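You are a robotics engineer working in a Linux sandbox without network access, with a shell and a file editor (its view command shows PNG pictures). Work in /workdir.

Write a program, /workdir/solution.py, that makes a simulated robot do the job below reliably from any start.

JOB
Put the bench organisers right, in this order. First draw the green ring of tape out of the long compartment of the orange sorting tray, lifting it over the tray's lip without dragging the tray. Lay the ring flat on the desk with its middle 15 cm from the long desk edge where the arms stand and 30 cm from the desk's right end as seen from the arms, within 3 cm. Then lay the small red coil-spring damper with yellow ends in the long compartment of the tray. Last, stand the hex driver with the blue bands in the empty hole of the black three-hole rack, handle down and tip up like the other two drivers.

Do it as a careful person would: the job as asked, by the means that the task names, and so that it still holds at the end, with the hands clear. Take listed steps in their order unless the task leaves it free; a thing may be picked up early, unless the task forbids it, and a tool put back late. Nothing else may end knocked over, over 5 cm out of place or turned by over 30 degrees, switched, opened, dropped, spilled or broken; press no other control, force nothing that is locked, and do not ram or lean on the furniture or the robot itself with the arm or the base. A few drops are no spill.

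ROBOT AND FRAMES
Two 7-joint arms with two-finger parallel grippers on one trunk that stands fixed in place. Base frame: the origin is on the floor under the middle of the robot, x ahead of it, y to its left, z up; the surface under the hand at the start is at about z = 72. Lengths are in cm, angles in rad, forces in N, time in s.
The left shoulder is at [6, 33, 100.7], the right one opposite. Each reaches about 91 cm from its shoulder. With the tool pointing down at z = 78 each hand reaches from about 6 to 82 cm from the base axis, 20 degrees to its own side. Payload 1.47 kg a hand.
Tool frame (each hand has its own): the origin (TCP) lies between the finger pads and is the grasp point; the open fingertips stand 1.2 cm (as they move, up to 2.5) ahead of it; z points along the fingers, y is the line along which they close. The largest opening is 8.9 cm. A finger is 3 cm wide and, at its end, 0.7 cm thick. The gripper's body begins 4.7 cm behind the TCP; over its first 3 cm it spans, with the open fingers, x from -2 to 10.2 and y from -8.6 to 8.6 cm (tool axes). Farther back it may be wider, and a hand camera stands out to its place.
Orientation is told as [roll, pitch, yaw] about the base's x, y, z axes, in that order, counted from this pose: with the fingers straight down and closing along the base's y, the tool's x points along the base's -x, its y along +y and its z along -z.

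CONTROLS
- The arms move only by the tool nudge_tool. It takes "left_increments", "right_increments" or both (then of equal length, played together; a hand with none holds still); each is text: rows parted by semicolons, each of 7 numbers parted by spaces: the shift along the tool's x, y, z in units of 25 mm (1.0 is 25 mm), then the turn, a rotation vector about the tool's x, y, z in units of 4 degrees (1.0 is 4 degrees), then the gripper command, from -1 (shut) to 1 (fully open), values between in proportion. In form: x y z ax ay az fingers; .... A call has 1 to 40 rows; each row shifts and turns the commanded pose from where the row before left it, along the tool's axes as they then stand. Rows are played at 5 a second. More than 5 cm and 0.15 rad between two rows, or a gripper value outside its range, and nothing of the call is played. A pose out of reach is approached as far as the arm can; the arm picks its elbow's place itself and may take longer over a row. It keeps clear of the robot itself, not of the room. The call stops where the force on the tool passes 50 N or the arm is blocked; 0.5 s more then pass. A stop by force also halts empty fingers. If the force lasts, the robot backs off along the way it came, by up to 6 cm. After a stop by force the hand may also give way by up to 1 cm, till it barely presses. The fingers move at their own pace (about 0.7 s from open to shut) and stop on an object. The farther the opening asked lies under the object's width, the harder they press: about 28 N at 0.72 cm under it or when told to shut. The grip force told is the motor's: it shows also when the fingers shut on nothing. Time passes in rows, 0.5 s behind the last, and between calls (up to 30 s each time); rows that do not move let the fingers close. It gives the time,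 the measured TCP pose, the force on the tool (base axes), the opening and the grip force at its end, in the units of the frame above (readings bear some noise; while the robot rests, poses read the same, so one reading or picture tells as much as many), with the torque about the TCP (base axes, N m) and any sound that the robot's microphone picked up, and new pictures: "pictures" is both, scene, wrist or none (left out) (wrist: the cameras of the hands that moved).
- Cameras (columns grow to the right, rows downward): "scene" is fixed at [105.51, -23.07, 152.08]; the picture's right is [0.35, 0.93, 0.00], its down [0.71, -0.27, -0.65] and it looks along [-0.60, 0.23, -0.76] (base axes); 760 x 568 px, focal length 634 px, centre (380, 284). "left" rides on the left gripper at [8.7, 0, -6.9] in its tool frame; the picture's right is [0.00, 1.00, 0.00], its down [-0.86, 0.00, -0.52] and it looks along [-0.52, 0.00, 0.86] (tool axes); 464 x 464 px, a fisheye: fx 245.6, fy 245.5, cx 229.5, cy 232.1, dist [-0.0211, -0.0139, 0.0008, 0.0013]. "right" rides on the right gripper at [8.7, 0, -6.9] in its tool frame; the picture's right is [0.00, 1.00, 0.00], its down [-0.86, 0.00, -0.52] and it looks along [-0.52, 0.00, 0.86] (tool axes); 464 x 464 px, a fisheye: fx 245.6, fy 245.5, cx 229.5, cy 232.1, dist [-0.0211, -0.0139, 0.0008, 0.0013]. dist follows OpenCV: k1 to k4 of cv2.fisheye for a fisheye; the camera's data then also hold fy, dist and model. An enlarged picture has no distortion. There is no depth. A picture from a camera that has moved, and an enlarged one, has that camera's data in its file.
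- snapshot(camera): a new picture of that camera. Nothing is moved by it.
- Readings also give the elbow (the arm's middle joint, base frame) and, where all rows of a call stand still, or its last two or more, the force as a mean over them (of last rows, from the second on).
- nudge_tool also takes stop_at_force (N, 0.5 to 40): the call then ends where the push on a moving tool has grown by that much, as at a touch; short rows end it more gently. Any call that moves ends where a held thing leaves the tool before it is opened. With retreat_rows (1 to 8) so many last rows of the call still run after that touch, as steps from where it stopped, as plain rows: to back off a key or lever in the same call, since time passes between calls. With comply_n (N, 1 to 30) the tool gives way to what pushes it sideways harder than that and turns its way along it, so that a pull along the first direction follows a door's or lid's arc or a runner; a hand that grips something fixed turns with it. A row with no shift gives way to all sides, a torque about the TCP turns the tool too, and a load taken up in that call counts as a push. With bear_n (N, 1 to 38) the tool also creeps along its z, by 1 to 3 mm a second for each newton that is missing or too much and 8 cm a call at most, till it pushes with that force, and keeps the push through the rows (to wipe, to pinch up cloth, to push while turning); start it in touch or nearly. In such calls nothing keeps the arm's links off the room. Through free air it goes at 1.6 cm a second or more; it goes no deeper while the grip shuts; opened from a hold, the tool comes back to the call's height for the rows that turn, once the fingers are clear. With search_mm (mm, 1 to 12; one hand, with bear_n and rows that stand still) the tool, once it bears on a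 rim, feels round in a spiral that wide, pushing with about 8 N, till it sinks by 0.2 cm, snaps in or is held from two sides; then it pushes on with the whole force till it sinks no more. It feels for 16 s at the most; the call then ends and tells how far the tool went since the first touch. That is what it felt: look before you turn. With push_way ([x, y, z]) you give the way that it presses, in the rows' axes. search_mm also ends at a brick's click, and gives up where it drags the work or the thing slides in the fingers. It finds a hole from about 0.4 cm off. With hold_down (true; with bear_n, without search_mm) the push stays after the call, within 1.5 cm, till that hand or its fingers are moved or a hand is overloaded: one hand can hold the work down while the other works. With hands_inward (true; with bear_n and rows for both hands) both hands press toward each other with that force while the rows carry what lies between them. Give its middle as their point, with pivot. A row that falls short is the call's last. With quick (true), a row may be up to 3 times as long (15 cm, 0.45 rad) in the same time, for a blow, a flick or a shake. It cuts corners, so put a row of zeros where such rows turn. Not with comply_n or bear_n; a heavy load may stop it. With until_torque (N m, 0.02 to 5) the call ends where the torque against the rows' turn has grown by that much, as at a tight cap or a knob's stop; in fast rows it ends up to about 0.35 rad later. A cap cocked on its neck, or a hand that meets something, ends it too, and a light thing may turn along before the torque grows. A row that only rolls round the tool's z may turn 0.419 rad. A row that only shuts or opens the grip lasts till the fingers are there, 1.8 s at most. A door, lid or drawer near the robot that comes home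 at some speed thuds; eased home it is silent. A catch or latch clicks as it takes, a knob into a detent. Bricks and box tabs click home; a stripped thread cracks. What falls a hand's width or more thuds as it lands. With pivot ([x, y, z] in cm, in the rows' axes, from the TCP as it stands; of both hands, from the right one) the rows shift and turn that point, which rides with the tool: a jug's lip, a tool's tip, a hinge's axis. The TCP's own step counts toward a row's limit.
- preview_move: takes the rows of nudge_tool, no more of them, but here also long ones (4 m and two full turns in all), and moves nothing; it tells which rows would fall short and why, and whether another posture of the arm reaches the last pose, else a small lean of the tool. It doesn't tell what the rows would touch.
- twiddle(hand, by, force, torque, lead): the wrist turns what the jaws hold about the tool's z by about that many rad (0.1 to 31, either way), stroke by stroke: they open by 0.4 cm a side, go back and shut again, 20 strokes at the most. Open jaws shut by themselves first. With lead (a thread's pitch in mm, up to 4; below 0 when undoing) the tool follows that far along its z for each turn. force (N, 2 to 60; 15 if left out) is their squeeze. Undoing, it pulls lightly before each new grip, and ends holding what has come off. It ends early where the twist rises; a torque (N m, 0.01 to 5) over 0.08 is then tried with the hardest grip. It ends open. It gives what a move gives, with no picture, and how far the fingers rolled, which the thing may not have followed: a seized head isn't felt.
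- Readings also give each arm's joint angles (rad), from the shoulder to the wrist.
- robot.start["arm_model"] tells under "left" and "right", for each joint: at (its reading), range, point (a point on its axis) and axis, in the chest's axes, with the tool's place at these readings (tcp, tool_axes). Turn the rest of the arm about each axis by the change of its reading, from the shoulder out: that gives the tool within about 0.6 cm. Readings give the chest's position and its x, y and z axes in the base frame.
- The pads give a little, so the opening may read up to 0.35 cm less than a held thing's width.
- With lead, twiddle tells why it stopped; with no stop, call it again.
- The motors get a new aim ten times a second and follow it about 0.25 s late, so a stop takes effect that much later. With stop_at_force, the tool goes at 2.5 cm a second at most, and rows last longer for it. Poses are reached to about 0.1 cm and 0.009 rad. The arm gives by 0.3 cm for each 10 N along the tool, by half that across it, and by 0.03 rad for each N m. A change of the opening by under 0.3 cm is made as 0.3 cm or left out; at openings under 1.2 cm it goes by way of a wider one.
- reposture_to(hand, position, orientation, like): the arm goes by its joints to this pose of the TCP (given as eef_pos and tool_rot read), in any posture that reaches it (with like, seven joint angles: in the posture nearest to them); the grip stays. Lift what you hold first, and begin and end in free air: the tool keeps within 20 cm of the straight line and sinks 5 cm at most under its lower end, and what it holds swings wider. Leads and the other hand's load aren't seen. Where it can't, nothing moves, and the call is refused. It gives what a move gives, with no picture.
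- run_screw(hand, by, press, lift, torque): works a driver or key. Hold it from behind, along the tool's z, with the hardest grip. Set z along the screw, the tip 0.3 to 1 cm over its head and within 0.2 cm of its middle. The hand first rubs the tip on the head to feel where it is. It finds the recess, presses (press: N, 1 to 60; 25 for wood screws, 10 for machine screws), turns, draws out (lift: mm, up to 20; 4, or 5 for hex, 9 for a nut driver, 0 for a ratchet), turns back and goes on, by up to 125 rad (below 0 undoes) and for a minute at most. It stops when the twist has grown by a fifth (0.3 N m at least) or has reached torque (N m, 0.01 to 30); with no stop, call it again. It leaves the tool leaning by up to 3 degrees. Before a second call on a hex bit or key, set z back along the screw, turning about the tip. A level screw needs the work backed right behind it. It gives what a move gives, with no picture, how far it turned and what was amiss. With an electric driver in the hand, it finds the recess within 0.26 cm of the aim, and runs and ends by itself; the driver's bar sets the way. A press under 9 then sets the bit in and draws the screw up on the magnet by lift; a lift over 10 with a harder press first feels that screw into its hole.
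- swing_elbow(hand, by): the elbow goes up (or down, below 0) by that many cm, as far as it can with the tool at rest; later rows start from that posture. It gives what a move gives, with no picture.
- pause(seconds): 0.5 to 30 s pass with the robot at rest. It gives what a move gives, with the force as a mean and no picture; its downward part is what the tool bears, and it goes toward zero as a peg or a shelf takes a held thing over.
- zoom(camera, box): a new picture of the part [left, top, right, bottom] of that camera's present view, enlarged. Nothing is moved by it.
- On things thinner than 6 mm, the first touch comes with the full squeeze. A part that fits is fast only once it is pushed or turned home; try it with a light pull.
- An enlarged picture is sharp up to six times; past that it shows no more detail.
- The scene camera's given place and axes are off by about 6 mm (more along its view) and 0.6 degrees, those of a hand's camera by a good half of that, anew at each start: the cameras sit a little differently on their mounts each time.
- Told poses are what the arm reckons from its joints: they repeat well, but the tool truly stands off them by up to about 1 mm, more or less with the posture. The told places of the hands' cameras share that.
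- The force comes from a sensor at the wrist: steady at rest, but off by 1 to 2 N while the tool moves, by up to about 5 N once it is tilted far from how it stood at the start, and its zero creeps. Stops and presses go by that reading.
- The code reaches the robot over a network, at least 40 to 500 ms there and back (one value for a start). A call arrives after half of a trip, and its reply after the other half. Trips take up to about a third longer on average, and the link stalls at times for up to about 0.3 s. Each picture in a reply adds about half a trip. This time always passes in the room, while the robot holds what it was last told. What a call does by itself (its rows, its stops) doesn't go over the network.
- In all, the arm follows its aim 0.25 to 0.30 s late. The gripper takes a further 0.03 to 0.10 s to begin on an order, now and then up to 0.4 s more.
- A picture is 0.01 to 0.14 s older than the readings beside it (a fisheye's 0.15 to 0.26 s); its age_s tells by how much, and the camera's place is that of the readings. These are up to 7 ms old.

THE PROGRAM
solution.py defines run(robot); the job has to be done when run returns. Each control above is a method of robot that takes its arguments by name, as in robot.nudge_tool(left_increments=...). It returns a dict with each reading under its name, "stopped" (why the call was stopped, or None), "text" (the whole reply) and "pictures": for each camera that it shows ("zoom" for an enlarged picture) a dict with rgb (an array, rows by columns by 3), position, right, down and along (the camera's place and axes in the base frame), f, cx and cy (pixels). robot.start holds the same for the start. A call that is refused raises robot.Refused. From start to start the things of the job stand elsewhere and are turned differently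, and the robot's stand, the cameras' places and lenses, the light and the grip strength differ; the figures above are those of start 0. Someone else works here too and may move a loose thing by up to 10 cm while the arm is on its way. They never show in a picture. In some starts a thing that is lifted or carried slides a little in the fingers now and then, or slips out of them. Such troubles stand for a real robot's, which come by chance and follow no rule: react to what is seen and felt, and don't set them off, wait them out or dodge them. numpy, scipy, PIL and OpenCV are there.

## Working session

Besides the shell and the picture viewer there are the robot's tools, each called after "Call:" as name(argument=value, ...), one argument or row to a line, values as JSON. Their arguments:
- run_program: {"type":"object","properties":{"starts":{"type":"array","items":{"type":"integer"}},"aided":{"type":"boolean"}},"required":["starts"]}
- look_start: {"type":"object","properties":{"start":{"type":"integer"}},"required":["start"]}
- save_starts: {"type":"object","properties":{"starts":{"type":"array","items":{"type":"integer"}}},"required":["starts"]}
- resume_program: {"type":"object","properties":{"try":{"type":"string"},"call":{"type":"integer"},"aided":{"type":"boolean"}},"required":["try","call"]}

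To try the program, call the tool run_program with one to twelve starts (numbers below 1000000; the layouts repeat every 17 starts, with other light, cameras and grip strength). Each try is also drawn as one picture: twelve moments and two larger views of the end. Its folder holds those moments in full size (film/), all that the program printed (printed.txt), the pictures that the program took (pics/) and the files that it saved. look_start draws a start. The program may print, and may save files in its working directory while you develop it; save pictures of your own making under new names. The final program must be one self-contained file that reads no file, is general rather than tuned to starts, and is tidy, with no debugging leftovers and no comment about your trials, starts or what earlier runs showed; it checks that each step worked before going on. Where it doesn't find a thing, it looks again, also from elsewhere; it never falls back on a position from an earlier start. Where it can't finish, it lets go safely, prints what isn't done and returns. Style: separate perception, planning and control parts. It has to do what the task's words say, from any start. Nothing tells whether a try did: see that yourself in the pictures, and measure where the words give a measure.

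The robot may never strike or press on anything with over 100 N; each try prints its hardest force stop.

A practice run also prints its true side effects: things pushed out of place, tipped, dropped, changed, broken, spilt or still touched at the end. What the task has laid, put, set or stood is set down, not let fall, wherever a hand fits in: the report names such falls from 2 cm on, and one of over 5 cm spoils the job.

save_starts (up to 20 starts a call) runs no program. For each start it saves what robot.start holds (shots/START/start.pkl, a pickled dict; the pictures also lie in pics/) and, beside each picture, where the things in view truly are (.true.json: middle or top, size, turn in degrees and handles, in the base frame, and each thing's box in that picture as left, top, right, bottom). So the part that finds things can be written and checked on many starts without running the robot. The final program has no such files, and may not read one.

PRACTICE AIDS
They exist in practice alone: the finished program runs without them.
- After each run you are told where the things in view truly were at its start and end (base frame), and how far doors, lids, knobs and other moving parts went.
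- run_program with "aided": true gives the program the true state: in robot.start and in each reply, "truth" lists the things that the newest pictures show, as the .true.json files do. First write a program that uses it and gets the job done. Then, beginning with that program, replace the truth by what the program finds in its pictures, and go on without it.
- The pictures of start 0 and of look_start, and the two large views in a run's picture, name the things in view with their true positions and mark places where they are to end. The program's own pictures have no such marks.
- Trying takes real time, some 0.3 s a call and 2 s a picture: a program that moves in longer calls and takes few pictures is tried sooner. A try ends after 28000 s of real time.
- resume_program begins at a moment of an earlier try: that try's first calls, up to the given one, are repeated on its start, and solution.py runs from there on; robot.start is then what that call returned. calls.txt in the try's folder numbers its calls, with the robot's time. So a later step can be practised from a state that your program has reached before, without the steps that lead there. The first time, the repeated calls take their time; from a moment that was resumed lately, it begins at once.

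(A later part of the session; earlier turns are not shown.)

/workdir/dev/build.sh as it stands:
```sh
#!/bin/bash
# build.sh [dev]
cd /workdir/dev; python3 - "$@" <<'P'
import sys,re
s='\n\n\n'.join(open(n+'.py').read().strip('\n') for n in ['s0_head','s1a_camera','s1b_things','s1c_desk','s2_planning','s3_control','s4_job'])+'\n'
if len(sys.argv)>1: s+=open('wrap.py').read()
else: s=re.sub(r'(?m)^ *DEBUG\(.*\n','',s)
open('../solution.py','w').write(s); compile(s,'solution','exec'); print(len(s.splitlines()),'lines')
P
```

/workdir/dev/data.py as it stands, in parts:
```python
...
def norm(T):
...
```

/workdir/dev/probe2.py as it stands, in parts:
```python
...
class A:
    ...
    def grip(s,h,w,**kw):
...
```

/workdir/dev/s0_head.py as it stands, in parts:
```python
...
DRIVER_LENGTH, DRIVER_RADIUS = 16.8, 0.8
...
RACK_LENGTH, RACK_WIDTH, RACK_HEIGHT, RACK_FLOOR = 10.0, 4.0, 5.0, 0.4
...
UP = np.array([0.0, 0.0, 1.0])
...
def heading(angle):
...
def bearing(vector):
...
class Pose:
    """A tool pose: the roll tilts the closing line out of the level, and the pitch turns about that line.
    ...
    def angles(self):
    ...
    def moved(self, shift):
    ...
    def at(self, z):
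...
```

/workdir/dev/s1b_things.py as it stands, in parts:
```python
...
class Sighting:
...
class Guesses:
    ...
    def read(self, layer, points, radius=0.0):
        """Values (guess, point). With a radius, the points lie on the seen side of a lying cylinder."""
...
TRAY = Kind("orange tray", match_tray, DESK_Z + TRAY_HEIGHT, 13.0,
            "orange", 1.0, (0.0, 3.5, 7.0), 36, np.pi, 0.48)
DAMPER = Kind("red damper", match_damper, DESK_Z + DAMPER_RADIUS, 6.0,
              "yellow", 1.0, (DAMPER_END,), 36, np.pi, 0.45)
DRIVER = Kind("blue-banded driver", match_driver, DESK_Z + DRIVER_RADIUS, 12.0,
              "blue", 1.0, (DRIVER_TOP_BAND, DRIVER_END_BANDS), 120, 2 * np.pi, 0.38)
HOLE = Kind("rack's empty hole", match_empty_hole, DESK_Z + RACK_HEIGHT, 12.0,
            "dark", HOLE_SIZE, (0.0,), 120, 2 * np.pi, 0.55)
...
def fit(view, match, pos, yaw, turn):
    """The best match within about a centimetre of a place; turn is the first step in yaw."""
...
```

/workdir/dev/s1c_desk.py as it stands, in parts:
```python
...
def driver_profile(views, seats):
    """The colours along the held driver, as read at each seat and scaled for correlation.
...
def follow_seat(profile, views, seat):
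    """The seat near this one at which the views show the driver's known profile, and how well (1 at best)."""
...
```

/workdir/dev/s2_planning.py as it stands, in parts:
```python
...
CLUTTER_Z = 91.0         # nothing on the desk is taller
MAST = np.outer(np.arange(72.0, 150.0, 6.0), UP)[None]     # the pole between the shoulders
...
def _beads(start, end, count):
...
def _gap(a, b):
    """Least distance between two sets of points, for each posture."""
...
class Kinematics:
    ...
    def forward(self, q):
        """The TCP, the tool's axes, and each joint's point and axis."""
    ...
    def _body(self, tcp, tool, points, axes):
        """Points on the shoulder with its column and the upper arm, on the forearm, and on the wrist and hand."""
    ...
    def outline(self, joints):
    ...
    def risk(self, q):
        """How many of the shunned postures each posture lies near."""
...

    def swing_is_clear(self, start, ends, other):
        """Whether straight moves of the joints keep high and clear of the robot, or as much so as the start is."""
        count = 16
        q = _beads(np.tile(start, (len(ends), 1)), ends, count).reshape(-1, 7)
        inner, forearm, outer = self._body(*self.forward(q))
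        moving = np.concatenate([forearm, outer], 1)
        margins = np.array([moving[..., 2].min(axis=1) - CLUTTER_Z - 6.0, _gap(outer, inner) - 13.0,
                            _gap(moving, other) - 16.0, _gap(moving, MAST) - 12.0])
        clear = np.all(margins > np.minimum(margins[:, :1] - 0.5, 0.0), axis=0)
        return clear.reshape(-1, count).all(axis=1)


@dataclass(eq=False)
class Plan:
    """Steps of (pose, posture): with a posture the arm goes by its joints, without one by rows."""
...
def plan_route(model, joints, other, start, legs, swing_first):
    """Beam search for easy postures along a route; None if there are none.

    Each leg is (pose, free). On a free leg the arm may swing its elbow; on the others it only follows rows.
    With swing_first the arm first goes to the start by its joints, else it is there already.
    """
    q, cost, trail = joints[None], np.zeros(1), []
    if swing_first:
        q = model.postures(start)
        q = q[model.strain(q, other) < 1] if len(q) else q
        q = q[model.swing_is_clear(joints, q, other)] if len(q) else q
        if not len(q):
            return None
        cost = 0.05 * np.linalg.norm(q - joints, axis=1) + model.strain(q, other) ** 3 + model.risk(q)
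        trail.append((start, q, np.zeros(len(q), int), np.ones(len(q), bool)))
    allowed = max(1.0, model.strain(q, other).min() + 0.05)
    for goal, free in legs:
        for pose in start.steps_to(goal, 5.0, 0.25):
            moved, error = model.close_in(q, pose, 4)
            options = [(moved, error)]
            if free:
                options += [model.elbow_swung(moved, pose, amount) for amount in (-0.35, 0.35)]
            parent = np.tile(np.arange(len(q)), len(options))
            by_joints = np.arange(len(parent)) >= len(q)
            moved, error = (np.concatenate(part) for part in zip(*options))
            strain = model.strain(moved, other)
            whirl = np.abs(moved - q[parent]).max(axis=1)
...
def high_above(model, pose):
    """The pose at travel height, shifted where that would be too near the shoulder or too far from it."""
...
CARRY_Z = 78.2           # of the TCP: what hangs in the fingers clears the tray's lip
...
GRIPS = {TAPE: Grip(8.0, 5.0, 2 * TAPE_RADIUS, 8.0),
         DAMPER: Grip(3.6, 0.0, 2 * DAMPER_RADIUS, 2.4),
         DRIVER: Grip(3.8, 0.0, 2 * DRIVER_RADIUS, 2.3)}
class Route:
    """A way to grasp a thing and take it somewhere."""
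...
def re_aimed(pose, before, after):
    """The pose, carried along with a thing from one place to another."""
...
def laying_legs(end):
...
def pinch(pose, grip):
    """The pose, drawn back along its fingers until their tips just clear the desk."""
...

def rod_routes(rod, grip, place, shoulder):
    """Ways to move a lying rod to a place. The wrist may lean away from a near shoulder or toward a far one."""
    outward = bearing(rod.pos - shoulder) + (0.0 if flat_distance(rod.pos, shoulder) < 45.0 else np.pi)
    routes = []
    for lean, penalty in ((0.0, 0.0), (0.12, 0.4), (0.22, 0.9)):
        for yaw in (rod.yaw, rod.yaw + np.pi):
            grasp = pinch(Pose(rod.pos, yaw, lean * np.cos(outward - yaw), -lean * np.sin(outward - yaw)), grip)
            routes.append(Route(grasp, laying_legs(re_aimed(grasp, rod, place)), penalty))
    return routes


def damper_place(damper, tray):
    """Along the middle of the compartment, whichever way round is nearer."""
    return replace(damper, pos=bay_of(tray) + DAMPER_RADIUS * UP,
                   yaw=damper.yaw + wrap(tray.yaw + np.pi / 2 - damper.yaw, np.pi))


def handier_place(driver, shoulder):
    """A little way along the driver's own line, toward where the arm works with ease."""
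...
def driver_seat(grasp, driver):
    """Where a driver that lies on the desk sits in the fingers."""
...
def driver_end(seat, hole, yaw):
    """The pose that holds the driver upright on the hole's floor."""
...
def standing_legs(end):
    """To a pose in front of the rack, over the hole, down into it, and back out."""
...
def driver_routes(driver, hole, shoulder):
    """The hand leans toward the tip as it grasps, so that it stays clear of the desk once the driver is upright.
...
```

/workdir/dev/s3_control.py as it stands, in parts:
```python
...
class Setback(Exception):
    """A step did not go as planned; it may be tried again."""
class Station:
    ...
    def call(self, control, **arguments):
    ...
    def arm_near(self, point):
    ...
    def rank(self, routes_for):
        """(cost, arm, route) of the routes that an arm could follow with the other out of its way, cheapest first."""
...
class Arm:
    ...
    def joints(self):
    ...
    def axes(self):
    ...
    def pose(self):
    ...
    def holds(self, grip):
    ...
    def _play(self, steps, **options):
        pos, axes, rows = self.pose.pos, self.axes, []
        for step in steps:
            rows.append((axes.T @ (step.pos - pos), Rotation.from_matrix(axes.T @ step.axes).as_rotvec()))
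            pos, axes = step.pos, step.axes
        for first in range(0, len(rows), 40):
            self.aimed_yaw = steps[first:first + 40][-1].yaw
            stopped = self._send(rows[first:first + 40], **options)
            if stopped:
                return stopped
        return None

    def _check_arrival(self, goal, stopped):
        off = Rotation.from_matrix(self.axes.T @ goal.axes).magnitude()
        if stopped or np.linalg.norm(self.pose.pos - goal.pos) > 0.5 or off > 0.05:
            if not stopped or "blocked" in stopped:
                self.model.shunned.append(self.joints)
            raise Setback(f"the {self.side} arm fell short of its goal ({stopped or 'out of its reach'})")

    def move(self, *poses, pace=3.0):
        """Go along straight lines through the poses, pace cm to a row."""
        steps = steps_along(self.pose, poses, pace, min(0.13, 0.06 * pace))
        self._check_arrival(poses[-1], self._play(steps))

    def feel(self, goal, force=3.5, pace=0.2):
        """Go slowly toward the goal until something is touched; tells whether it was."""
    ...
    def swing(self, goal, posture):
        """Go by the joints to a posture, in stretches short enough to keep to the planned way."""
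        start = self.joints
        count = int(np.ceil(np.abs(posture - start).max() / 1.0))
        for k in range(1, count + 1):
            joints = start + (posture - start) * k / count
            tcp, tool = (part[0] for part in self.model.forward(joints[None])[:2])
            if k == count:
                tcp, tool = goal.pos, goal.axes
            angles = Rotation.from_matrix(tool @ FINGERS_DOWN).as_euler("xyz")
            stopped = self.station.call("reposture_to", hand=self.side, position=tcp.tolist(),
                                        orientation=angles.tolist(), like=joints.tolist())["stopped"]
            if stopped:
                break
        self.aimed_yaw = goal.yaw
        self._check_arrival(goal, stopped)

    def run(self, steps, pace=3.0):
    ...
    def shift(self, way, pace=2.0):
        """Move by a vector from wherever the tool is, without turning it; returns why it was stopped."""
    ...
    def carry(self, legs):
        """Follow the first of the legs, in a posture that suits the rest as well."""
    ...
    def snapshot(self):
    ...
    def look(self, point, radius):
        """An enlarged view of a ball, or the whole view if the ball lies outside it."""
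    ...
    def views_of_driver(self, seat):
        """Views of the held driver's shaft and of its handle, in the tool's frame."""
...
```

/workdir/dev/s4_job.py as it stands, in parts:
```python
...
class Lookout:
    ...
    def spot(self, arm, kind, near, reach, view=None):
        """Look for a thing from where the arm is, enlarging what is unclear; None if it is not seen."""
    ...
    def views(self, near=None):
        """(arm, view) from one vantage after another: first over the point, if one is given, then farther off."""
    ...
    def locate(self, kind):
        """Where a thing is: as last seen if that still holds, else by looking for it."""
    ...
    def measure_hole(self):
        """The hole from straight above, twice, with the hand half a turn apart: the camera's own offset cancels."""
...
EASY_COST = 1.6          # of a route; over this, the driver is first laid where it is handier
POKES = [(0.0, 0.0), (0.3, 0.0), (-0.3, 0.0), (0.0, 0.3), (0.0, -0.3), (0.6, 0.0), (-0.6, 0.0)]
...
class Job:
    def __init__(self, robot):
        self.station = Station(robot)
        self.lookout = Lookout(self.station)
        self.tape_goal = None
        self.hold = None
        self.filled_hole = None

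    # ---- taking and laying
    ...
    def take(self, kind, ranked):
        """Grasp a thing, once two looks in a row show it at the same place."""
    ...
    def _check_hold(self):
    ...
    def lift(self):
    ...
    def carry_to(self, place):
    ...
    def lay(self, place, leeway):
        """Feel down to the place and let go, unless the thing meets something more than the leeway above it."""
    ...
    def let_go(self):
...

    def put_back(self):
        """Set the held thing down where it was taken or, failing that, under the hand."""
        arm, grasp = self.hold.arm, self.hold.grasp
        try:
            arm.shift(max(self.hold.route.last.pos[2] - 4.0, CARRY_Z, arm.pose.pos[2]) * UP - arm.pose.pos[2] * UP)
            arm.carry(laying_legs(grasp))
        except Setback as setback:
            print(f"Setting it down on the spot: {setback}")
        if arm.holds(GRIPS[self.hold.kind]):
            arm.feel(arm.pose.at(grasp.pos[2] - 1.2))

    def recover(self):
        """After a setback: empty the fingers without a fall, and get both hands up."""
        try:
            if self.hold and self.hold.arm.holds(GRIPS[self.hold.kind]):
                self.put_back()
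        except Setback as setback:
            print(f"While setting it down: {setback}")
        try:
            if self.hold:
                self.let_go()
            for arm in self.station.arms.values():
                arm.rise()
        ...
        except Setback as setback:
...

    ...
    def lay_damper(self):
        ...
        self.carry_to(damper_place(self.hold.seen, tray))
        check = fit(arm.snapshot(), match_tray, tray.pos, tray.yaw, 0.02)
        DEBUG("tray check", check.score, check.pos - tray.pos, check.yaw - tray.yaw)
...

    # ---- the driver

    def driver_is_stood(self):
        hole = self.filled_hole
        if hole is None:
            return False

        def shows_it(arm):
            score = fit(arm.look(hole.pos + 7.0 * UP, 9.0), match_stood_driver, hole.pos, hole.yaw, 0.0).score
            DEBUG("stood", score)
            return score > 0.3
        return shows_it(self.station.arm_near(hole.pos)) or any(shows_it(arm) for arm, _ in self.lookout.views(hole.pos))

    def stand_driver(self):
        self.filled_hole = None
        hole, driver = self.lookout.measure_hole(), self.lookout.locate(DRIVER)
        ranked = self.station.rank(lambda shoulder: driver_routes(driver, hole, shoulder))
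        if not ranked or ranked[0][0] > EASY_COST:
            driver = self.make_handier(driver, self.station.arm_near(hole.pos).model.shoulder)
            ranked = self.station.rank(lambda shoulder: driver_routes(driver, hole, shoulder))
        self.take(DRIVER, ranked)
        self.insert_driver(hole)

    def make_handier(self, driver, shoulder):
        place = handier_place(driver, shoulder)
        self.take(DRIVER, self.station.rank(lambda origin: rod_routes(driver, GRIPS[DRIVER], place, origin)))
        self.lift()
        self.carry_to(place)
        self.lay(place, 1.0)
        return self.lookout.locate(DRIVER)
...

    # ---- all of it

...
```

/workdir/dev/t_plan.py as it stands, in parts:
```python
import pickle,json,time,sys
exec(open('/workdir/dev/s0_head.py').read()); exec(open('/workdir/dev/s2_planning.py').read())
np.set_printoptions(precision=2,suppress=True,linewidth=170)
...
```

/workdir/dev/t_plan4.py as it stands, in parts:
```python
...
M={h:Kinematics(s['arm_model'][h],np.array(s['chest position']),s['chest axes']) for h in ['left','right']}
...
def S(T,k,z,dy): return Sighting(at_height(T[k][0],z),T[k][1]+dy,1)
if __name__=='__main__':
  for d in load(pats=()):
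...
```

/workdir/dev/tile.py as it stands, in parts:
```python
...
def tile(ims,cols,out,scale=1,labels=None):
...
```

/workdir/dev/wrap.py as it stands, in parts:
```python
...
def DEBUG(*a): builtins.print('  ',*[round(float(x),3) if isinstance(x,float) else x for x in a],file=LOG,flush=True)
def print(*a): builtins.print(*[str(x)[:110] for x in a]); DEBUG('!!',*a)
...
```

```bash
cd /workdir; grep -v '^rep\|^nud' runs/011_start28/log.txt | cut -c1-200; echo; grep -n 'lay_damper' -A0 runs/011_start27/log.txt | head -14 | cut -c1-170; grep -v '^rep\|^nud' runs/011_start27/log.txt | cut -c1-160 | head -40
```

```text
   spot 3 green tape ring 0.648 [43.29 14.69] 27.4 err [-0.41 -0.31]
   spot 3 orange tray 0.558 [39.24 14.45] -0.1 err [-0.76 -0.56]
   spot 3 red damper 0.78 [32.68 43.29] 312.1 err [-0.22 -0.51]
   spot 4 blue-banded driver 0.629 [ 35.01 -16.77] 179.3 err [-0.39  0.23]
   spot 6 rack's empty hole NONE
   spot 8 rack's empty hole 0.822 [ 68.33 -23.97] 260.4 err [ 0.33 -0.17]
   goal [37.59 -4.81 72.  ] err [-0.41  0.19  0.  ]
   rank [(0.12, 'r', 0.0), (0.17, 'l', 0.0), (0.2, 'r', 0.0), (0.46, 'l', 0.0)] 0.856
   spot 9 green tape ring 0.686 [43.62 14.83] 27.4 err [-0.08 -0.17]
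   spot 10 green tape ring 0.693 [43.89 14.83] 27.4 err [ 0.19 -0.17]
   *held insulating tape [0.25 0.05 1.48] -90.0 0 6.2 22.0
   spot 11 green tape ring 0.809 [37.33 -5.03] 27.4 err [-0.07 -0.23]
   spot 12 orange tray 0.664 [40.24 14.73] 0.2 err [ 0.24 -0.25]
   rank [(0.18, 'l', 0.0), (0.31, 'l', 0.0)] 0.691
   spot 13 red damper 1.071 [33.15 43.72] 317.2 err [ 0.25 -0.08]
   spot 14 red damper 1.047 [33.22 43.8 ] 317.3 err [ 0.32 -0.  ]
   *held spare damper [-0.22  0.    1.91] -43.0 0 1.36 55.5
   *held spare damper [-0.24  0.01  2.2 ] -90.0 1 1.36 61.8
   tray check 0.876 [0.17 0.09 0.  ] 0.002
   spot 16 red damper 0.944 [44.11 15.11] 271.7 err [0.11 0.01]
   spot 17 orange tray 0.662 [39.55 14.44] -0.2 err [-0.45 -0.57]
   spot 18 rack's empty hole 0.682 [ 67.58 -23.14] 273.0 err [-0.42  0.66]
   spot 20 rack's empty hole 0.736 [ 68.21 -24.12] 271.8 err [ 0.21 -0.32]
   hole [ 67.95 -23.8   77.  ] 272.29 err [-0.05 -0.  ]
   rank [(0.48, 'l', 0.0), (0.99, 'r', 0.0), (2.26, 'r', 0.0)] 1.248
   spot 22 blue-banded driver 0.884 [ 35.31 -17.37] 179.8 err [-0.09 -0.37]
   spot 23 blue-banded driver 0.825 [ 35.62 -17.18] 181.0 err [ 0.22 -0.18]
   spot 24 blue-banded driver 0.805 [ 35.71 -17.12] 181.0 err [ 0.31 -0.12]
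   *held blue banded hex driver [1.44 0.01 1.89] -89.0 90 1.64 113.8
   *moved blue banded hex driver [ 35.4 -17.1  76. ] -89.0 -> [ 38.  -17.8  72.8] -110.0 90 stand_driver/insert_driver/carry/move 117.4
   !! Setback: the right arm fell short of its goal (stopped in row 6 (right hand): the held thing left the tool; the commanded pose is now the measured one)
   spot 27 rack's empty hole 0.702 [ 67.56 -23.46] 272.4 err [-0.44  0.34]
   spot 29 rack's empty hole 0.721 [ 68.24 -24.  ] 269.3 err [ 0.24 -0.2 ]
   hole [ 67.96 -23.77  77.  ] 270.1 err [-0.04  0.03]
   spot 31 blue-banded driver 0.646 [ 37.69 -18.1 ] 159.8 err [-0.31 -0.3 ]
   rank [(0.49, 'l', 0.0), (0.82, 'r', 0.0), (1.4, 'r', 0.0)] 1.087
   spot 32 blue-banded driver 0.931 [ 37.94 -17.79] 160.2 err [-0.06  0.01]
   *moved blue banded hex driver [ 38.  -17.8  72.8] -110.0 -> [ 40.6 -23.8  72.8] -112.0 90 stand_driver/take/move 159.3
   spot 34 blue-banded driver NONE
   !! Setback: the blue-banded driver is not where it was seen
   spot 35 rack's empty hole 0.728 [ 67.68 -23.52] 271.4 err [-0.32  0.28]
   spot 37 rack's empty hole 0.674 [ 68.16 -23.96] 271.5 err [ 0.16 -0.16]
   hole [ 67.95 -23.75  77.  ] 270.221 err [-0.05  0.05]
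   spot 39 blue-banded driver 0.532 [ 40.29 -24.26] 158.2 err [-0.31 -0.46]
   rank [(0.45, 'l', 0.0), (0.84, 'r', 0.0), (2.46, 'r', 0.0)] 1.087
   spot 40 blue-banded driver 0.915 [ 40.61 -24.01] 158.5 err [ 0.01 -0.21]
   spot 41 blue-banded driver 0.955 [ 40.46 -23.99] 158.1 err [-0.14 -0.19]
   *held blue banded hex driver [ 1.14 -0.02  1.92] -112.0 90 1.64 212.8
   rack check 0.67 [-0.59  0.06  0.  ]
   seat [ 1.18  1.91 -0.26] [ 1.14  1.97 -0.25] 0.975
   seat [ 1.18  1.91 -0.26] [ 1.14  1.96 -0.26] 0.986
   poke 0.0 0.0 [ 0.03 -0.13  0.06]
   stood 0.009
   !! Passing over a vantage: reposture_to was refused: it found no way there; nothing moved
   stood 0.925
   spot 52 green tape ring 0.626 [37.09 -5.11] 27.4 err [-0.31 -0.31]
   spot 53 orange tray 0.685 [39.64 14.45] -0.2 err [-0.36 -0.56]
   spot 54 red damper 0.65 [43.87 14.77] 270.5 err [-0.13 -0.33]
   !! All three steps are done.

33:rep l [ 38.4  10.4 108.5] [ 0.3 -0.3  0.2  2.   0.1  1.4 -2.1] 8.02 43.6 lay_damper/take/swing 
34:rep l [ 40.   20.4 104.7] [-0.4 -0.4  0.6  2.1  0.3  1.4 -1.9] 8.02 45.3 lay_damper/take/swing 
35:rep l [39.  31.7 97. ] [-1.  -0.5  0.9  2.3  0.3  1.4 -1.6] 8.02 46.7 lay_damper/take/swing 
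36:nud l [23.9 32.2 84. ] [-0.7 -0.9  0.8  3.   0.6  1.2 -1.7] 8.02 49.0 lay_damper/take/move 
--
38:nud l [24.1 32.1 77.7] [-0.5 -0.5  0.7  3.   0.5  0.8 -1.6] 3.6 50.9 lay_damper/take/move 
--
40:nud l [24.  32.4 77.7] [-0.5 -0.5  0.7  3.   0.5  0.8 -1.6] 3.6 51.9 lay_damper/take/move 
41:nud l [24.1 32.2 75.2] [-0.5 -0.3  0.7  3.1  0.4  0.6 -1.6] 3.6 55.2 lay_damper/take/feel 
42:nud l [24.1 32.2 75.3] [-0.5 -0.3  0.7  3.1  0.4  0.6 -1.6] 1.29 56.4 lay_damper/take/set_fingers 
--
44:nud l [24.1 32.3 77.6] [-0.5 -0.5  0.7  3.   0.4  0.8 -1.6] 0.0 57.5 lay_damper/lift/move stopped in row 3 (left hand): the held thing left the tool; the commanded pos
45:   *moved spare damper [23.5 32.3 72.7] -75.0 -> [23.1 32.4 72.7] -77.0 45 lay_damper/lift/move 57.5
--
   spot 3 green tape ring 0.542 [38.73  0.12] 33.7 err [0.03 0.12]
   spot 3 orange tray 0.534 [34.58  0.03] 0.9 err [-0.42  0.08]
   spot 3 red damper 0.727 [23.35 32.31] 287.2 err [-0.25  0.01]
   spot 4 blue-banded driver 0.492 [ 31.02 -32.33] 179.8 err [ 0.62 -0.33]
   spot 7 rack's empty hole NONE
   spot 11 rack's empty hole NONE
   goal [ 33.4  -19.62  72.  ] err [0.4  0.38 0.  ]
   rank [(0.06, 'l', 0.0), (0.19, 'l', 0.0), (0.19, 'r', 0.0), (0.23, 'r', 0.0)] 0.929
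   spot 12 green tape ring 0.854 [38.81 -0.03] 33.7 err [ 0.11 -0.03]
   spot 13 green tape ring 0.873 [38.83  0.11] 33.7 err [0.13 0.11]
   *held insulating tape [ 0.13 -0.04  1.45] -90.0 0 6.19 22.9
   *held insulating tape [0.13 0.02 1.66] -90.0 1 6.19 24.2
   spot 14 green tape ring 0.918 [ 33.1  -19.33] 33.7 err [-0.1   0.07]
   spot 15 orange tray 0.655 [35.25 -0.24] 0.0 err [ 0.25 -0.24]
   rank [(1.94, 'l', 0.9), (2.02, 'l', 0.9)] 1.384
   spot 16 red damper 1.217 [23.53 32.12] 287.9 err [-0.07 -0.18]
   spot 17 red damper 1.17 [23.47 32.36] 284.2 err [-0.13  0.06]
   *held spare damper [-0.02  0.06  2.67] -75.0 6 1.29 56.4
   *moved spare damper [23.5 32.3 72.7] -75.0 -> [23.1 32.4 72.7] -77.0 45 lay_damper/lift/move 57.5
   !! Setback: the left arm fell short of its goal (stopped in row 3 (left hand): the held thing left the tool; the commanded pose is now the measured one)
   spot 18 orange tray 0.695 [34.88 -0.94] -0.2 err [-0.12 -0.96]
   spot 19 red damper 0.919 [22.95 32.38] 284.6 err [-0.15 -0.02]
   rank [(2.26, 'l', 0.9), (2.35, 'l', 0.9)] 1.467
   spot 20 red damper 1.219 [23.02 32.36] 285.3 err [-0.08 -0.04]
   spot 21 red damper 1.176 [22.98 32.38] 284.8 err [-0.12 -0.02]
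   !! Setback: the left arm fell short of its goal (stopped in row 3 (left hand): the held thing left the tool; the commanded pose is now the measured one)
   spot 22 orange tray 0.677 [34.95 -0.12] 0.4 err [-0.05 -0.09]
   spot 23 red damper 0.891 [22.92 32.36] 284.3 err [-0.18 -0.04]
   rank [(2.27, 'l', 0.9), (2.36, 'l', 0.9)] 1.353
   spot 24 red damper 1.219 [23.05 32.37] 283.1 err [-0.05 -0.03]
   spot 25 red damper 1.213 [22.98 32.43] 284.7 err [-0.12  0.03]
   !! Setback: the left arm fell short of its goal (stopped in row 3 (left hand): the held thing left the tool; the commanded pose is now the measured one)
   spot 26 orange tray 0.694 [34.98 -1.07] -0.2 err [-0.02 -1.09]
   spot 27 red damper 0.906 [22.59 32.26] 287.2 err [-0.21 -0.24]
   rank [(2.48, 'l', 0.9), (2.57, 'l', 0.9)] 1.438
   spot 28 red damper 1.221 [22.7  32.39] 284.6 err [-0.1  -0.11]
   spot 29 red damper 1.168 [22.85 32.56] 284.9 err [0.05 0.06]
   !! Setback: the left arm fell short of its goal (stopped in row 3 (left hand): the held thing left the tool; the commanded pose is now the measured one)
   spot 30 orange tray 0.7 [34.93 -1.02] -1.0 err [-0.07 -1.09]
   spot 31 red damper 0.877 [22.69 32.38] 282.8 err [-0.11 -0.22]
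```

View /workdir/runs/011_start28/film.png

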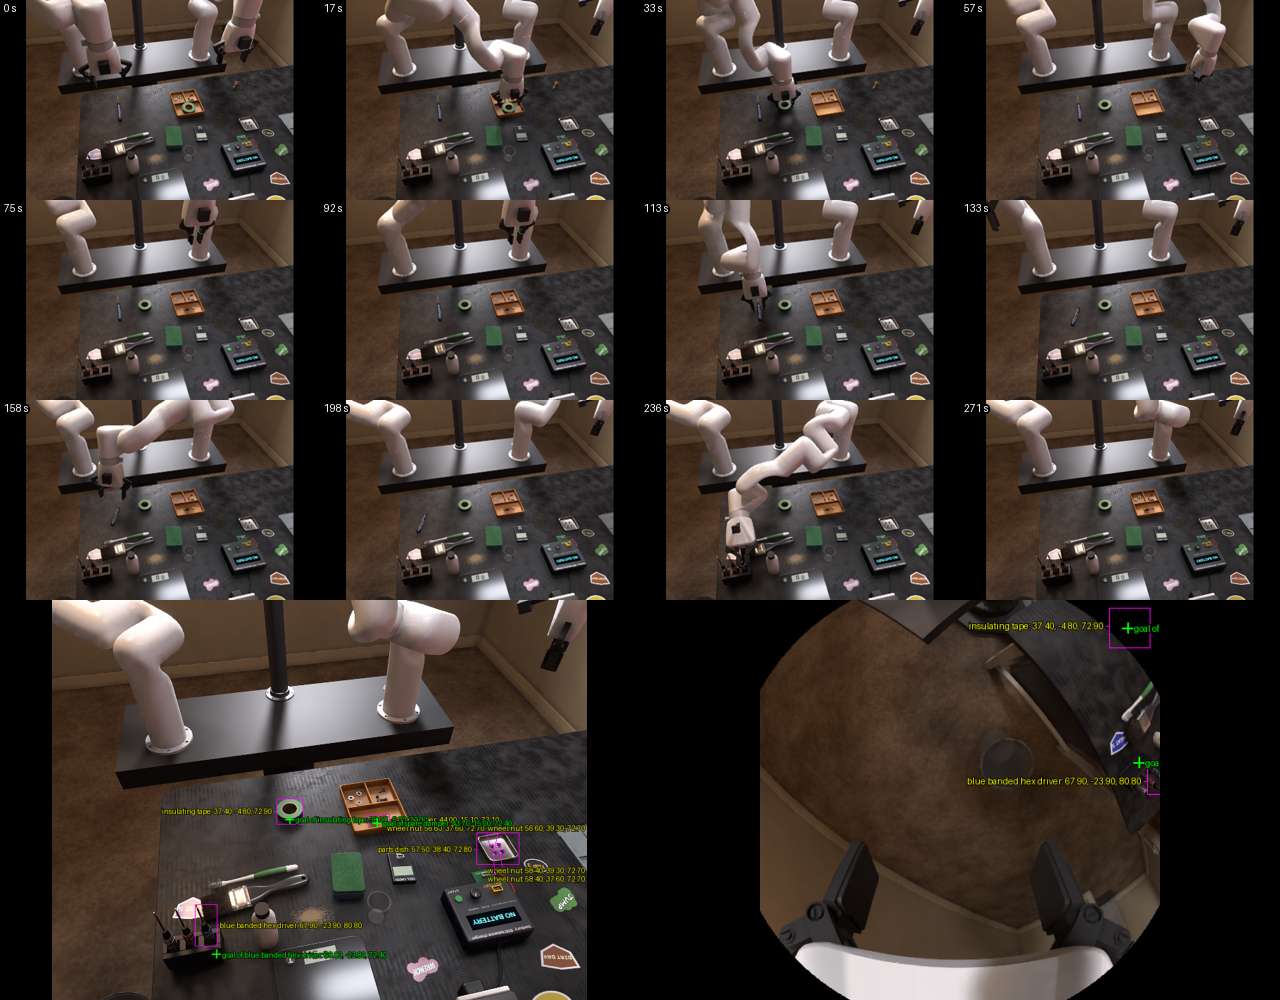

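```bash
cd /workdir; sed -n 1,60p dev/probe5.py | head -50; grep -n -i "block" runs/007_start10/*.txt runs/008_start0/*.txt runs/006_start10/printed.txt | cut -c1-230 | head -20
```

```text
class View:
    def __init__(s,p): s.p=p
def rise(arm):
    if arm.pose.pos[2]<84: arm.shift(UP*(84-arm.pose.pos[2]))
    if arm.pose.pos[2]<TRAVEL_Z-1: arm.shift(high_above(arm.model,arm.pose).pos-arm.pose.pos,3)
def run(robot):
    st=Station(robot); L,R=st.arms['left'],st.arms['right']
    R.run(R.plan([],Pose(np.array([32,-55,104.]),-0.8)).steps)
    a=L
    for x,y,yaw,pitch,w in [(23.6,32.3,106,0,4),(23.6,32.3,-74,0,4),(23.6,32.3,106,0,2.6),(23.6,12,90,0,4),(21,12,90,0,4),(21,12,0,0,4),(21,12,180,0,4),(23.6,32.3,0,0,4),(23.6,32.3,180,0,4),(23.6,50,90,0,4)]:
        g=Pose(np.array([x,y,75.0]),np.radians(yaw),np.radians(pitch)); s=high_above(a.model,g)
        try:
            pl=a.plan([(g.at(82),0),(g,0)],s)
            if not pl: print(x,y,yaw,'no plan'); continue
            a.aimed_opening=8.9; a.run(pl.up_to(s)); a.set_fingers(w); a.move(g.at(82)); a.move(g,pace=1); print(x,y,yaw,w,'ok',np.round(a.joints,2),round(pl.cost,2))
        except Setback as e: print(x,y,yaw,w,str(e)[25:110],a.pose.pos,np.round(a.joints,2),round(pl.cost,2))
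        rise(a)
```

```bash
cd /workdir/dev; cat > t_plan6.py <<'E'
from t_plan4 import *
def cost(h,r):
    o='left' if h=='right' else 'right'
    p=plan_route(M[h],Q[h],M[o].outline(Q[o]),high_above(M[h],r.grasp),r.legs,True); return 9.9 if p is None else p.cost
tray=Sighting(np.array([35,0,74.2]),0,1)
if __name__=='__main__':
 for pos,yaw in (((23.6,32.3),-74),((22.5,33),-90),((22.5,33),0),((23.7,41.2),-141),((22.5,27),60),((22.5,38),110)):
  d=Sighting(np.array([*pos,72.7]),np.radians(yaw),1); place=damper_place(d,tray); print(pos,yaw)
  for h in M:
   out=bearing(d.pos-M['left'].shoulder); line=''
   for roll in (0,.1):
    for pitch in (0,.25,.4,-.25,-.4):
      c=[]
      for y in (d.yaw,d.yaw+np.pi):
        g=pinch(Pose(d.pos,y,pitch,-roll*np.sign(np.sin(out-y))),GRIPS[DAMPER]); c.append(cost(h,Route(g,laying_legs(re_aimed(g,d,place)))))
      line+=' %5.2f:%3.1f,%3.1f'%(pitch,*c)
    line+='  |'
   print('  ',h[0],line.replace('9.9',' - '),flush=True)
E
time python3 t_plan6.py
```

```text
(23.6, 32.3) -74
   l   0.00: - , -   0.25:2.2, -   0.40:1.3, -  -0.25: - ,2.2 -0.40: - ,1.0  |  0.00: - , -   0.25:1.3, -   0.40:0.8, -  -0.25: - ,1.1 -0.40: - ,0.6  |
   r   0.00: - , -   0.25: - , -   0.40: - , -  -0.25: - , -  -0.40: - , -   |  0.00: - , -   0.25: - , -   0.40: - , -  -0.25: - , -  -0.40: - , -   |
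(22.5, 33) -90
   l   0.00: - , -   0.25: - , -   0.40: - , -  -0.25: - , -  -0.40: - , -   |  0.00: - , -   0.25: - , -   0.40: - , -  -0.25: - , -  -0.40: - , -   |
   r   0.00: - , -   0.25: - , -   0.40: - , -  -0.25: - , -  -0.40: - , -   |  0.00: - , -   0.25: - , -   0.40: - , -  -0.25: - , -  -0.40: - , -   |
(22.5, 33) 0
   l   0.00: - , -   0.25: - , -   0.40: - , -  -0.25: - ,1.0 -0.40: - ,0.3  |  0.00: - , -   0.25: - , -   0.40: - , -  -0.25: - ,0.9 -0.40: - ,0.2  |
   r   0.00: - , -   0.25: - , -   0.40: - , -  -0.25: - , -  -0.40: - ,2.5  |  0.00: - , -   0.25: - , -   0.40: - , -  -0.25: - , -  -0.40: - ,2.1  |
(23.7, 41.2) -141
   l   0.00:1.3, -   0.25: - ,1.3  0.40: - ,0.9 -0.25:0.5, -  -0.40:0.2, -   |  0.00:1.1, -   0.25: - ,0.7  0.40: - ,0.5 -0.25:0.4, -  -0.40:0.2, -   |
   r   0.00: - , -   0.25: - , -   0.40: - , -  -0.25: - , -  -0.40: - , -   |  0.00: - , -   0.25: - , -   0.40: - , -  -0.25: - , -  -0.40: - , -   |
(22.5, 27) 60
   l   0.00: - , -   0.25: - , -   0.40: - , -  -0.25: - , -  -0.40: - , -   |  0.00: - , -   0.25:1.4, -   0.40:0.9, -  -0.25: - ,1.4 -0.40: - ,1.0  |
   r   0.00: - , -   0.25: - , -   0.40: - , -  -0.25: - , -  -0.40: - , -   |  0.00: - , -   0.25: - , -   0.40: - , -  -0.25: - , -  -0.40: - , -   |
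(22.5, 38) 110
   l   0.00: - , -   0.25: - , -   0.40: - , -  -0.25: - , -  -0.40: - , -   |  0.00: - , -   0.25: - , -   0.40: - , -  -0.25: - , -  -0.40: - , -   |
   r   0.00: - , -   0.25: - , -   0.40: - , -  -0.25: - , -  -0.40: - , -   |  0.00: - , -   0.25: - , -   0.40: - , -  -0.25: - , -  -0.40: - , -   |
real	0m32.576s
user	0m32.028s
sys	0m0.735s
```

```bash
cd /workdir; grep -n "poke" -A22 runs/011_start28/log.txt | cut -c1-170; grep -n -i "refus" -B1 runs/011_start28/calls.txt | cut -c1-400 | head
```

```text
164:   poke 0.0 0.0 [ 0.03 -0.13  0.06]
165-nud l [ 65.8 -23.8  80.2] [ 0.7  1.4  0.7  0.9 -2.3  1.2  2. ] 2.32 237.3 stand_driver/insert_driver/let_go/set_fingers 
166-nud l [ 59.1 -23.8  82.1] [ 0.6  1.2  0.7  1.2 -2.2  1.3  2.1] 2.32 239.3 stand_driver/insert_driver/shift 
167-   stood 0.009
168-nud l [ 59.  -23.8  83.9] [ 0.6  1.2  0.7  1.2 -2.2  1.3  2.1] 2.32 240.5 driver_is_stood/views/travel/park/travel 
169-nud l [ 48.2 -12.3  97. ] [ 0.3  0.5  0.9  2.  -1.9  1.4  2.2] 2.32 243.3 driver_is_stood/views/travel/park/travel 
170-rep l [ 50.   38.  106.9] [-0.5 -0.1  0.8  2.1 -1.   1.5  2.3] 2.32 245.2 driver_is_stood/views/travel/park/travel 
171-rep l [ 29.8  48.7 106.8] [-1.4 -0.6  0.9  2.1 -0.1  1.7  2.3] 2.32 247.1 driver_is_stood/views/travel/park/travel 
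172-rep l [ 32.   55.  103.7] [-2.2 -1.2  0.9  2.2  0.8  1.8  2.4] 2.32 248.9 driver_is_stood/views/travel/park/travel 
173-rep r [ 29.7 -43.3 139.6] [ 0.8 -0.7  0.   1.8 -1.3  2.1 -2.2] 8.88 250.8 driver_is_stood/views/travel/swing 
174-   !! Passing over a vantage: reposture_to was refused: it found no way there; nothing moved
175-rep r [ 42.  -46.7 129.3] [ 1.4 -0.9 -0.5  1.7 -1.1  2.  -2.3] 8.88 253.2 driver_is_stood/views/travel/swing 
176-rep r [ 54.9 -31.9 109. ] [ 2.1 -1.1 -1.1  1.5 -1.1  2.  -2.4] 8.88 254.8 driver_is_stood/views/travel/swing 
177-   stood 0.925
178-rep r [ 37.4  -5.  108.9] [ 2.4 -0.8 -1.1  1.8 -0.7  1.7 -1.8] 8.88 257.6 tape_is_laid/locate/views/travel/swing 
179-   spot 52 green tape ring 0.626 [37.09 -5.11] 27.4 err [-0.31 -0.31]
180-rep r [ 43.7 -32.2 106. ] [ 1.7 -1.1 -1.   2.  -0.8  1.9 -1.9] 8.88 260.3 damper_is_laid/locate/views/travel/park 
181-rep r [ 32.  -54.9 103.7] [ 0.9 -1.3 -0.9  2.2 -0.9  1.9 -2.1] 8.88 262.1 damper_is_laid/locate/views/travel/park 
182-rep l [ 39.6  14.6 109. ] [-1.5 -1.4  0.8  1.9  1.1  2.3  2.6] 2.32 264.6 damper_is_laid/locate/views/travel/swing 
183-   spot 53 orange tray 0.685 [39.64 14.45] -0.2 err [-0.36 -0.56]
184-rep l [ 44.1  15.1 109. ] [-1.6 -1.3  0.9  1.8  1.1  2.2  2.7] 2.32 266.8 damper_is_laid/locate/views/travel/swing 
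185-   spot 54 red damper 0.65 [43.87 14.77] 270.5 err [-0.13 -0.33]
186-nud l [ 44.1  15.1 109. ] [-1.6 -1.3  0.9  1.8  1.1  2.2  2.7] 8.88 268.2 withdraw/recover/set_fingers 
```

```bash
cd /workdir; python3 - <<'E'
def sub(p,a,b,c=1):
    s=open(p).read(); assert s.count(a)>=1,(p,a); open(p,'w').write(s.replace(a,b))
def between(p,a,b,new):
    s=open(p).read(); i=s.index(a); j=s.index(b,i); open(p,'w').write(s[:i]+new+s[j:])
P='dev/s2_planning.py'
between(P,'def rod_routes','def damper_place','''def rod_routes(rod, grip, place, shoulder):
    """Ways to move a lying rod to a place, with the hand upright or leaning.

    A lean along the rod keeps a good grip. One across it, away from the shoulder, leaves less of the rod in the pads.
    """
    outward = bearing(rod.pos - shoulder)
    routes = []
    for along, across, penalty in ((0.0, 0.0, 0.0), (0.25, 0.0, 0.4), (0.35, 0.08, 0.9), (0.4, 0.17, 2.0)):
        for yaw in (rod.yaw, rod.yaw + np.pi):
            for pitch in {along, -along}:
                grasp = pinch(Pose(rod.pos, yaw, pitch, -np.copysign(across, np.sin(outward - yaw))), grip)
                routes.append(Route(grasp, laying_legs(re_aimed(grasp, rod, place)), penalty))
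    return routes


''')
between(P,'    def swing_is_clear','@dataclass(eq=False)\nclass Plan','''    def swing_cost(self, start, ends, other):
        """What straight moves of the joints cost: infinite unless they keep high and clear of the robot."""
        count = 16
        tcp, *links = self.forward(_beads(np.tile(start, (len(ends), 1)), ends, count).reshape(-1, 7))
        inner, forearm, outer = self._body(tcp, *links)
        moving = np.concatenate([forearm, outer], 1)
        margins = np.array([moving[..., 2].min(axis=1) - CLUTTER_Z - 6.0, _gap(outer, inner) - 13.0,
                            _gap(moving, other) - 16.0, _gap(moving, MAST) - 12.0])
        least = np.minimum(margins[:, :1] - 0.5, 0.0)       # an arm that starts too near may still leave
        clear = np.all(margins > least, axis=0).reshape(-1, count).all(axis=1)
        way = np.linalg.norm(np.diff(tcp.reshape(-1, count, 3), axis=1), axis=2)
        detour = way.sum(axis=1) - np.linalg.norm(tcp[count - 1] - tcp[0])
        return np.where(clear, 0.05 * np.linalg.norm(ends - start, axis=1) + 0.005 * detour, np.inf)


''')
between(P,'        q = q[model.strain(q, other) < 1] if len(q) else q','        trail.append((start','''        if not len(q):
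            return None
        strain = model.strain(q, other)
        cost = np.where(strain < 1, model.swing_cost(joints, q, other) + strain ** 3 + model.risk(q), np.inf)
        q, cost = q[cost < np.inf], cost[cost < np.inf]
        if not len(q):
            return None
''')
C='dev/s3_control.py'
between(C,'    def _check_arrival','    def move(self','''    def _check_arrival(self, goal, stopped):
        off = Rotation.from_matrix(self.axes.T @ goal.axes).magnitude()
        if stopped or np.linalg.norm(self.pose.pos - goal.pos) > 0.5 or off > 0.05:
            if not stopped or "blocked" in stopped:
                self.model.shunned.append(self.joints)
            raise Setback(stopped.split(";")[0] if stopped else f"the {self.side} arm fell short of its goal")

''')
between(C,'''            stopped = self.station.call("reposture_to"''','            if stopped:\n                break','''            try:
                stopped = self.station.call("reposture_to", hand=self.side, position=tcp.tolist(),
                                            orientation=angles.tolist(), like=joints.tolist())["stopped"]
            except Setback:
                self.model.shunned.append(posture)
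                raise
''')
J='dev/s4_job.py'
between(J,'    def put_back','    def recover','''    def put_back(self):
        """Bring the held thing down where it was taken or, failing that, under the hand."""
        arm, grasp = self.hold.arm, self.hold.grasp
        upright = max(0.0, np.sin(arm.pose.pitch - grasp.pitch))
        try:
            arm.shift(max(0.0, CARRY_Z + upright * DRIVER_LENGTH / 2 - arm.pose.pos[2]) * UP)
            if upright > 0.9:
                arm.shift(9.0 * heading(arm.pose.yaw))
            arm.carry(laying_legs(grasp))
        except Setback as setback:
            print(f"Setting it down on the spot: {setback}")
        if arm.holds(GRIPS[self.hold.kind]):
            arm.feel(arm.pose.at(grasp.pos[2] - 1.2))

''')
between(J,'        check = fit(arm.snapshot(), match_tray','    # ---- the driver','''        tray = self.lookout.spot(arm, TRAY, tray.pos, 14.0)
        if tray is None:
            raise Setback("the tray is not where it was seen")
        self.lay(damper_place(self.hold.seen, tray), 1.3)

''')
between(J,'    def driver_is_stood','    def make_handier','''    def driver_is_stood(self):
        if self.driver_left_by is None:
            return False

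        def shows_it(arm):
            view = arm.look(self.hole.pos + 7.0 * UP, 9.0)
            DEBUG("stood", fit(view, match_stood_driver, self.hole.pos, self.hole.yaw, 0.0).score)
            return fit(view, match_stood_driver, self.hole.pos, self.hole.yaw, 0.0).score > 0.3

        return shows_it(self.driver_left_by) or any(shows_it(arm) for arm, _ in self.lookout.views(self.hole.pos))

    def stand_driver(self):
        self.driver_left_by = None
        if self.hole is None or HOLE not in self.lookout.fresh:
            self.hole = self.lookout.measure_hole()
        ranked = self._rank_driver_routes()
        if not ranked or ranked[0][0] > EASY_COST:
            self.make_handier()
            ranked = self._rank_driver_routes()
        self.take(DRIVER, ranked)
        self.insert_driver()

    def _rank_driver_routes(self):
        driver = self.lookout.locate(DRIVER)
        return self.station.rank(lambda shoulder: driver_routes(driver, self.hole, shoulder))

''')
between(J,'    def make_handier','    # ---- all of it','''    def make_handier(self):
        driver = self.lookout.locate(DRIVER)
        place = handier_place(driver, self.station.arm_near(self.hole.pos).model.shoulder)
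        self.take(DRIVER, self.station.rank(lambda shoulder: rod_routes(driver, GRIPS[DRIVER], place, shoulder)))
        self.lift()
        self.carry_to(place)
        self.lay(place, 1.0)

    def insert_driver(self):
        """Turn the held driver upright and feel it into the hole, watching how it sits in the fingers."""
        arm, hole, yaw = self.hold.arm, self.hole, self.hold.route.last.yaw
        seat = driver_seat(self.hold.grasp, self.hold.seen)
        profile = driver_profile(arm.views_of_driver(seat), seat)[0]

        def end_pose():
            self._check_hold()
            now, likeness = follow_seat(profile, arm.views_of_driver(seat), seat)
            DEBUG("seat", seat, now, likeness)
            if likeness < 0.7 or now[2] > -0.1:
                raise Setback("the driver has shifted too far in the fingers")
            return driver_end(now, hole, yaw)

        self.lift()
        arm.carry(standing_legs(driver_end(seat, hole, yaw)))
        self.lookout.fresh.discard(HOLE)
        rack = fit(arm.snapshot(), match_neighbours, hole.pos, hole.yaw, 0.0)
        DEBUG("rack check", rack.score, rack.pos - hole.pos)
        if rack.score < 0.25:
            raise Setback("the rack is not where it was seen")
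        arm.carry(standing_legs(end_pose())[1:])
        for ahead, aside in POKES:
            end = end_pose().moved(ahead * heading(yaw) + aside * heading(yaw + np.pi / 2))
            over = end.moved((RACK_HEIGHT + 0.6) * UP)
            arm.move(over, pace=1.0)
            arm.feel(end.moved(-1.2 * UP), pace=0.3)
            DEBUG("poke", ahead, aside, arm.pose.pos - end.pos)
            if arm.pose.pos[2] < end.pos[2] + 1.4:
                break
            arm.move(over, pace=1.0)
        else:
            raise Setback("the driver does not go into the hole")
        self._check_hold()
        self.let_go()
        self.driver_left_by = arm
        arm.shift(-7.0 * arm.axes[:, 2], pace=1.0)

''')
sub(J,'        self.filled_hole = None\n','        self.hole = None\n        self.driver_left_by = None      # the arm that let it go in the rack\n')
E
dev/build.sh dev
cat > dev/brief.sh <<'E'
#!/bin/bash
# brief.sh run-glob [pattern]
cd /workdir/runs; for d in $1; do echo "== $d"; grep -E "${2:-!!|\*moved|rank|seat|poke|stood|rack check|goal|hole \[}" $d/log.txt | cut -c1-150; done
E
chmod +x dev/brief.sh
```

```text
1470 lines
```

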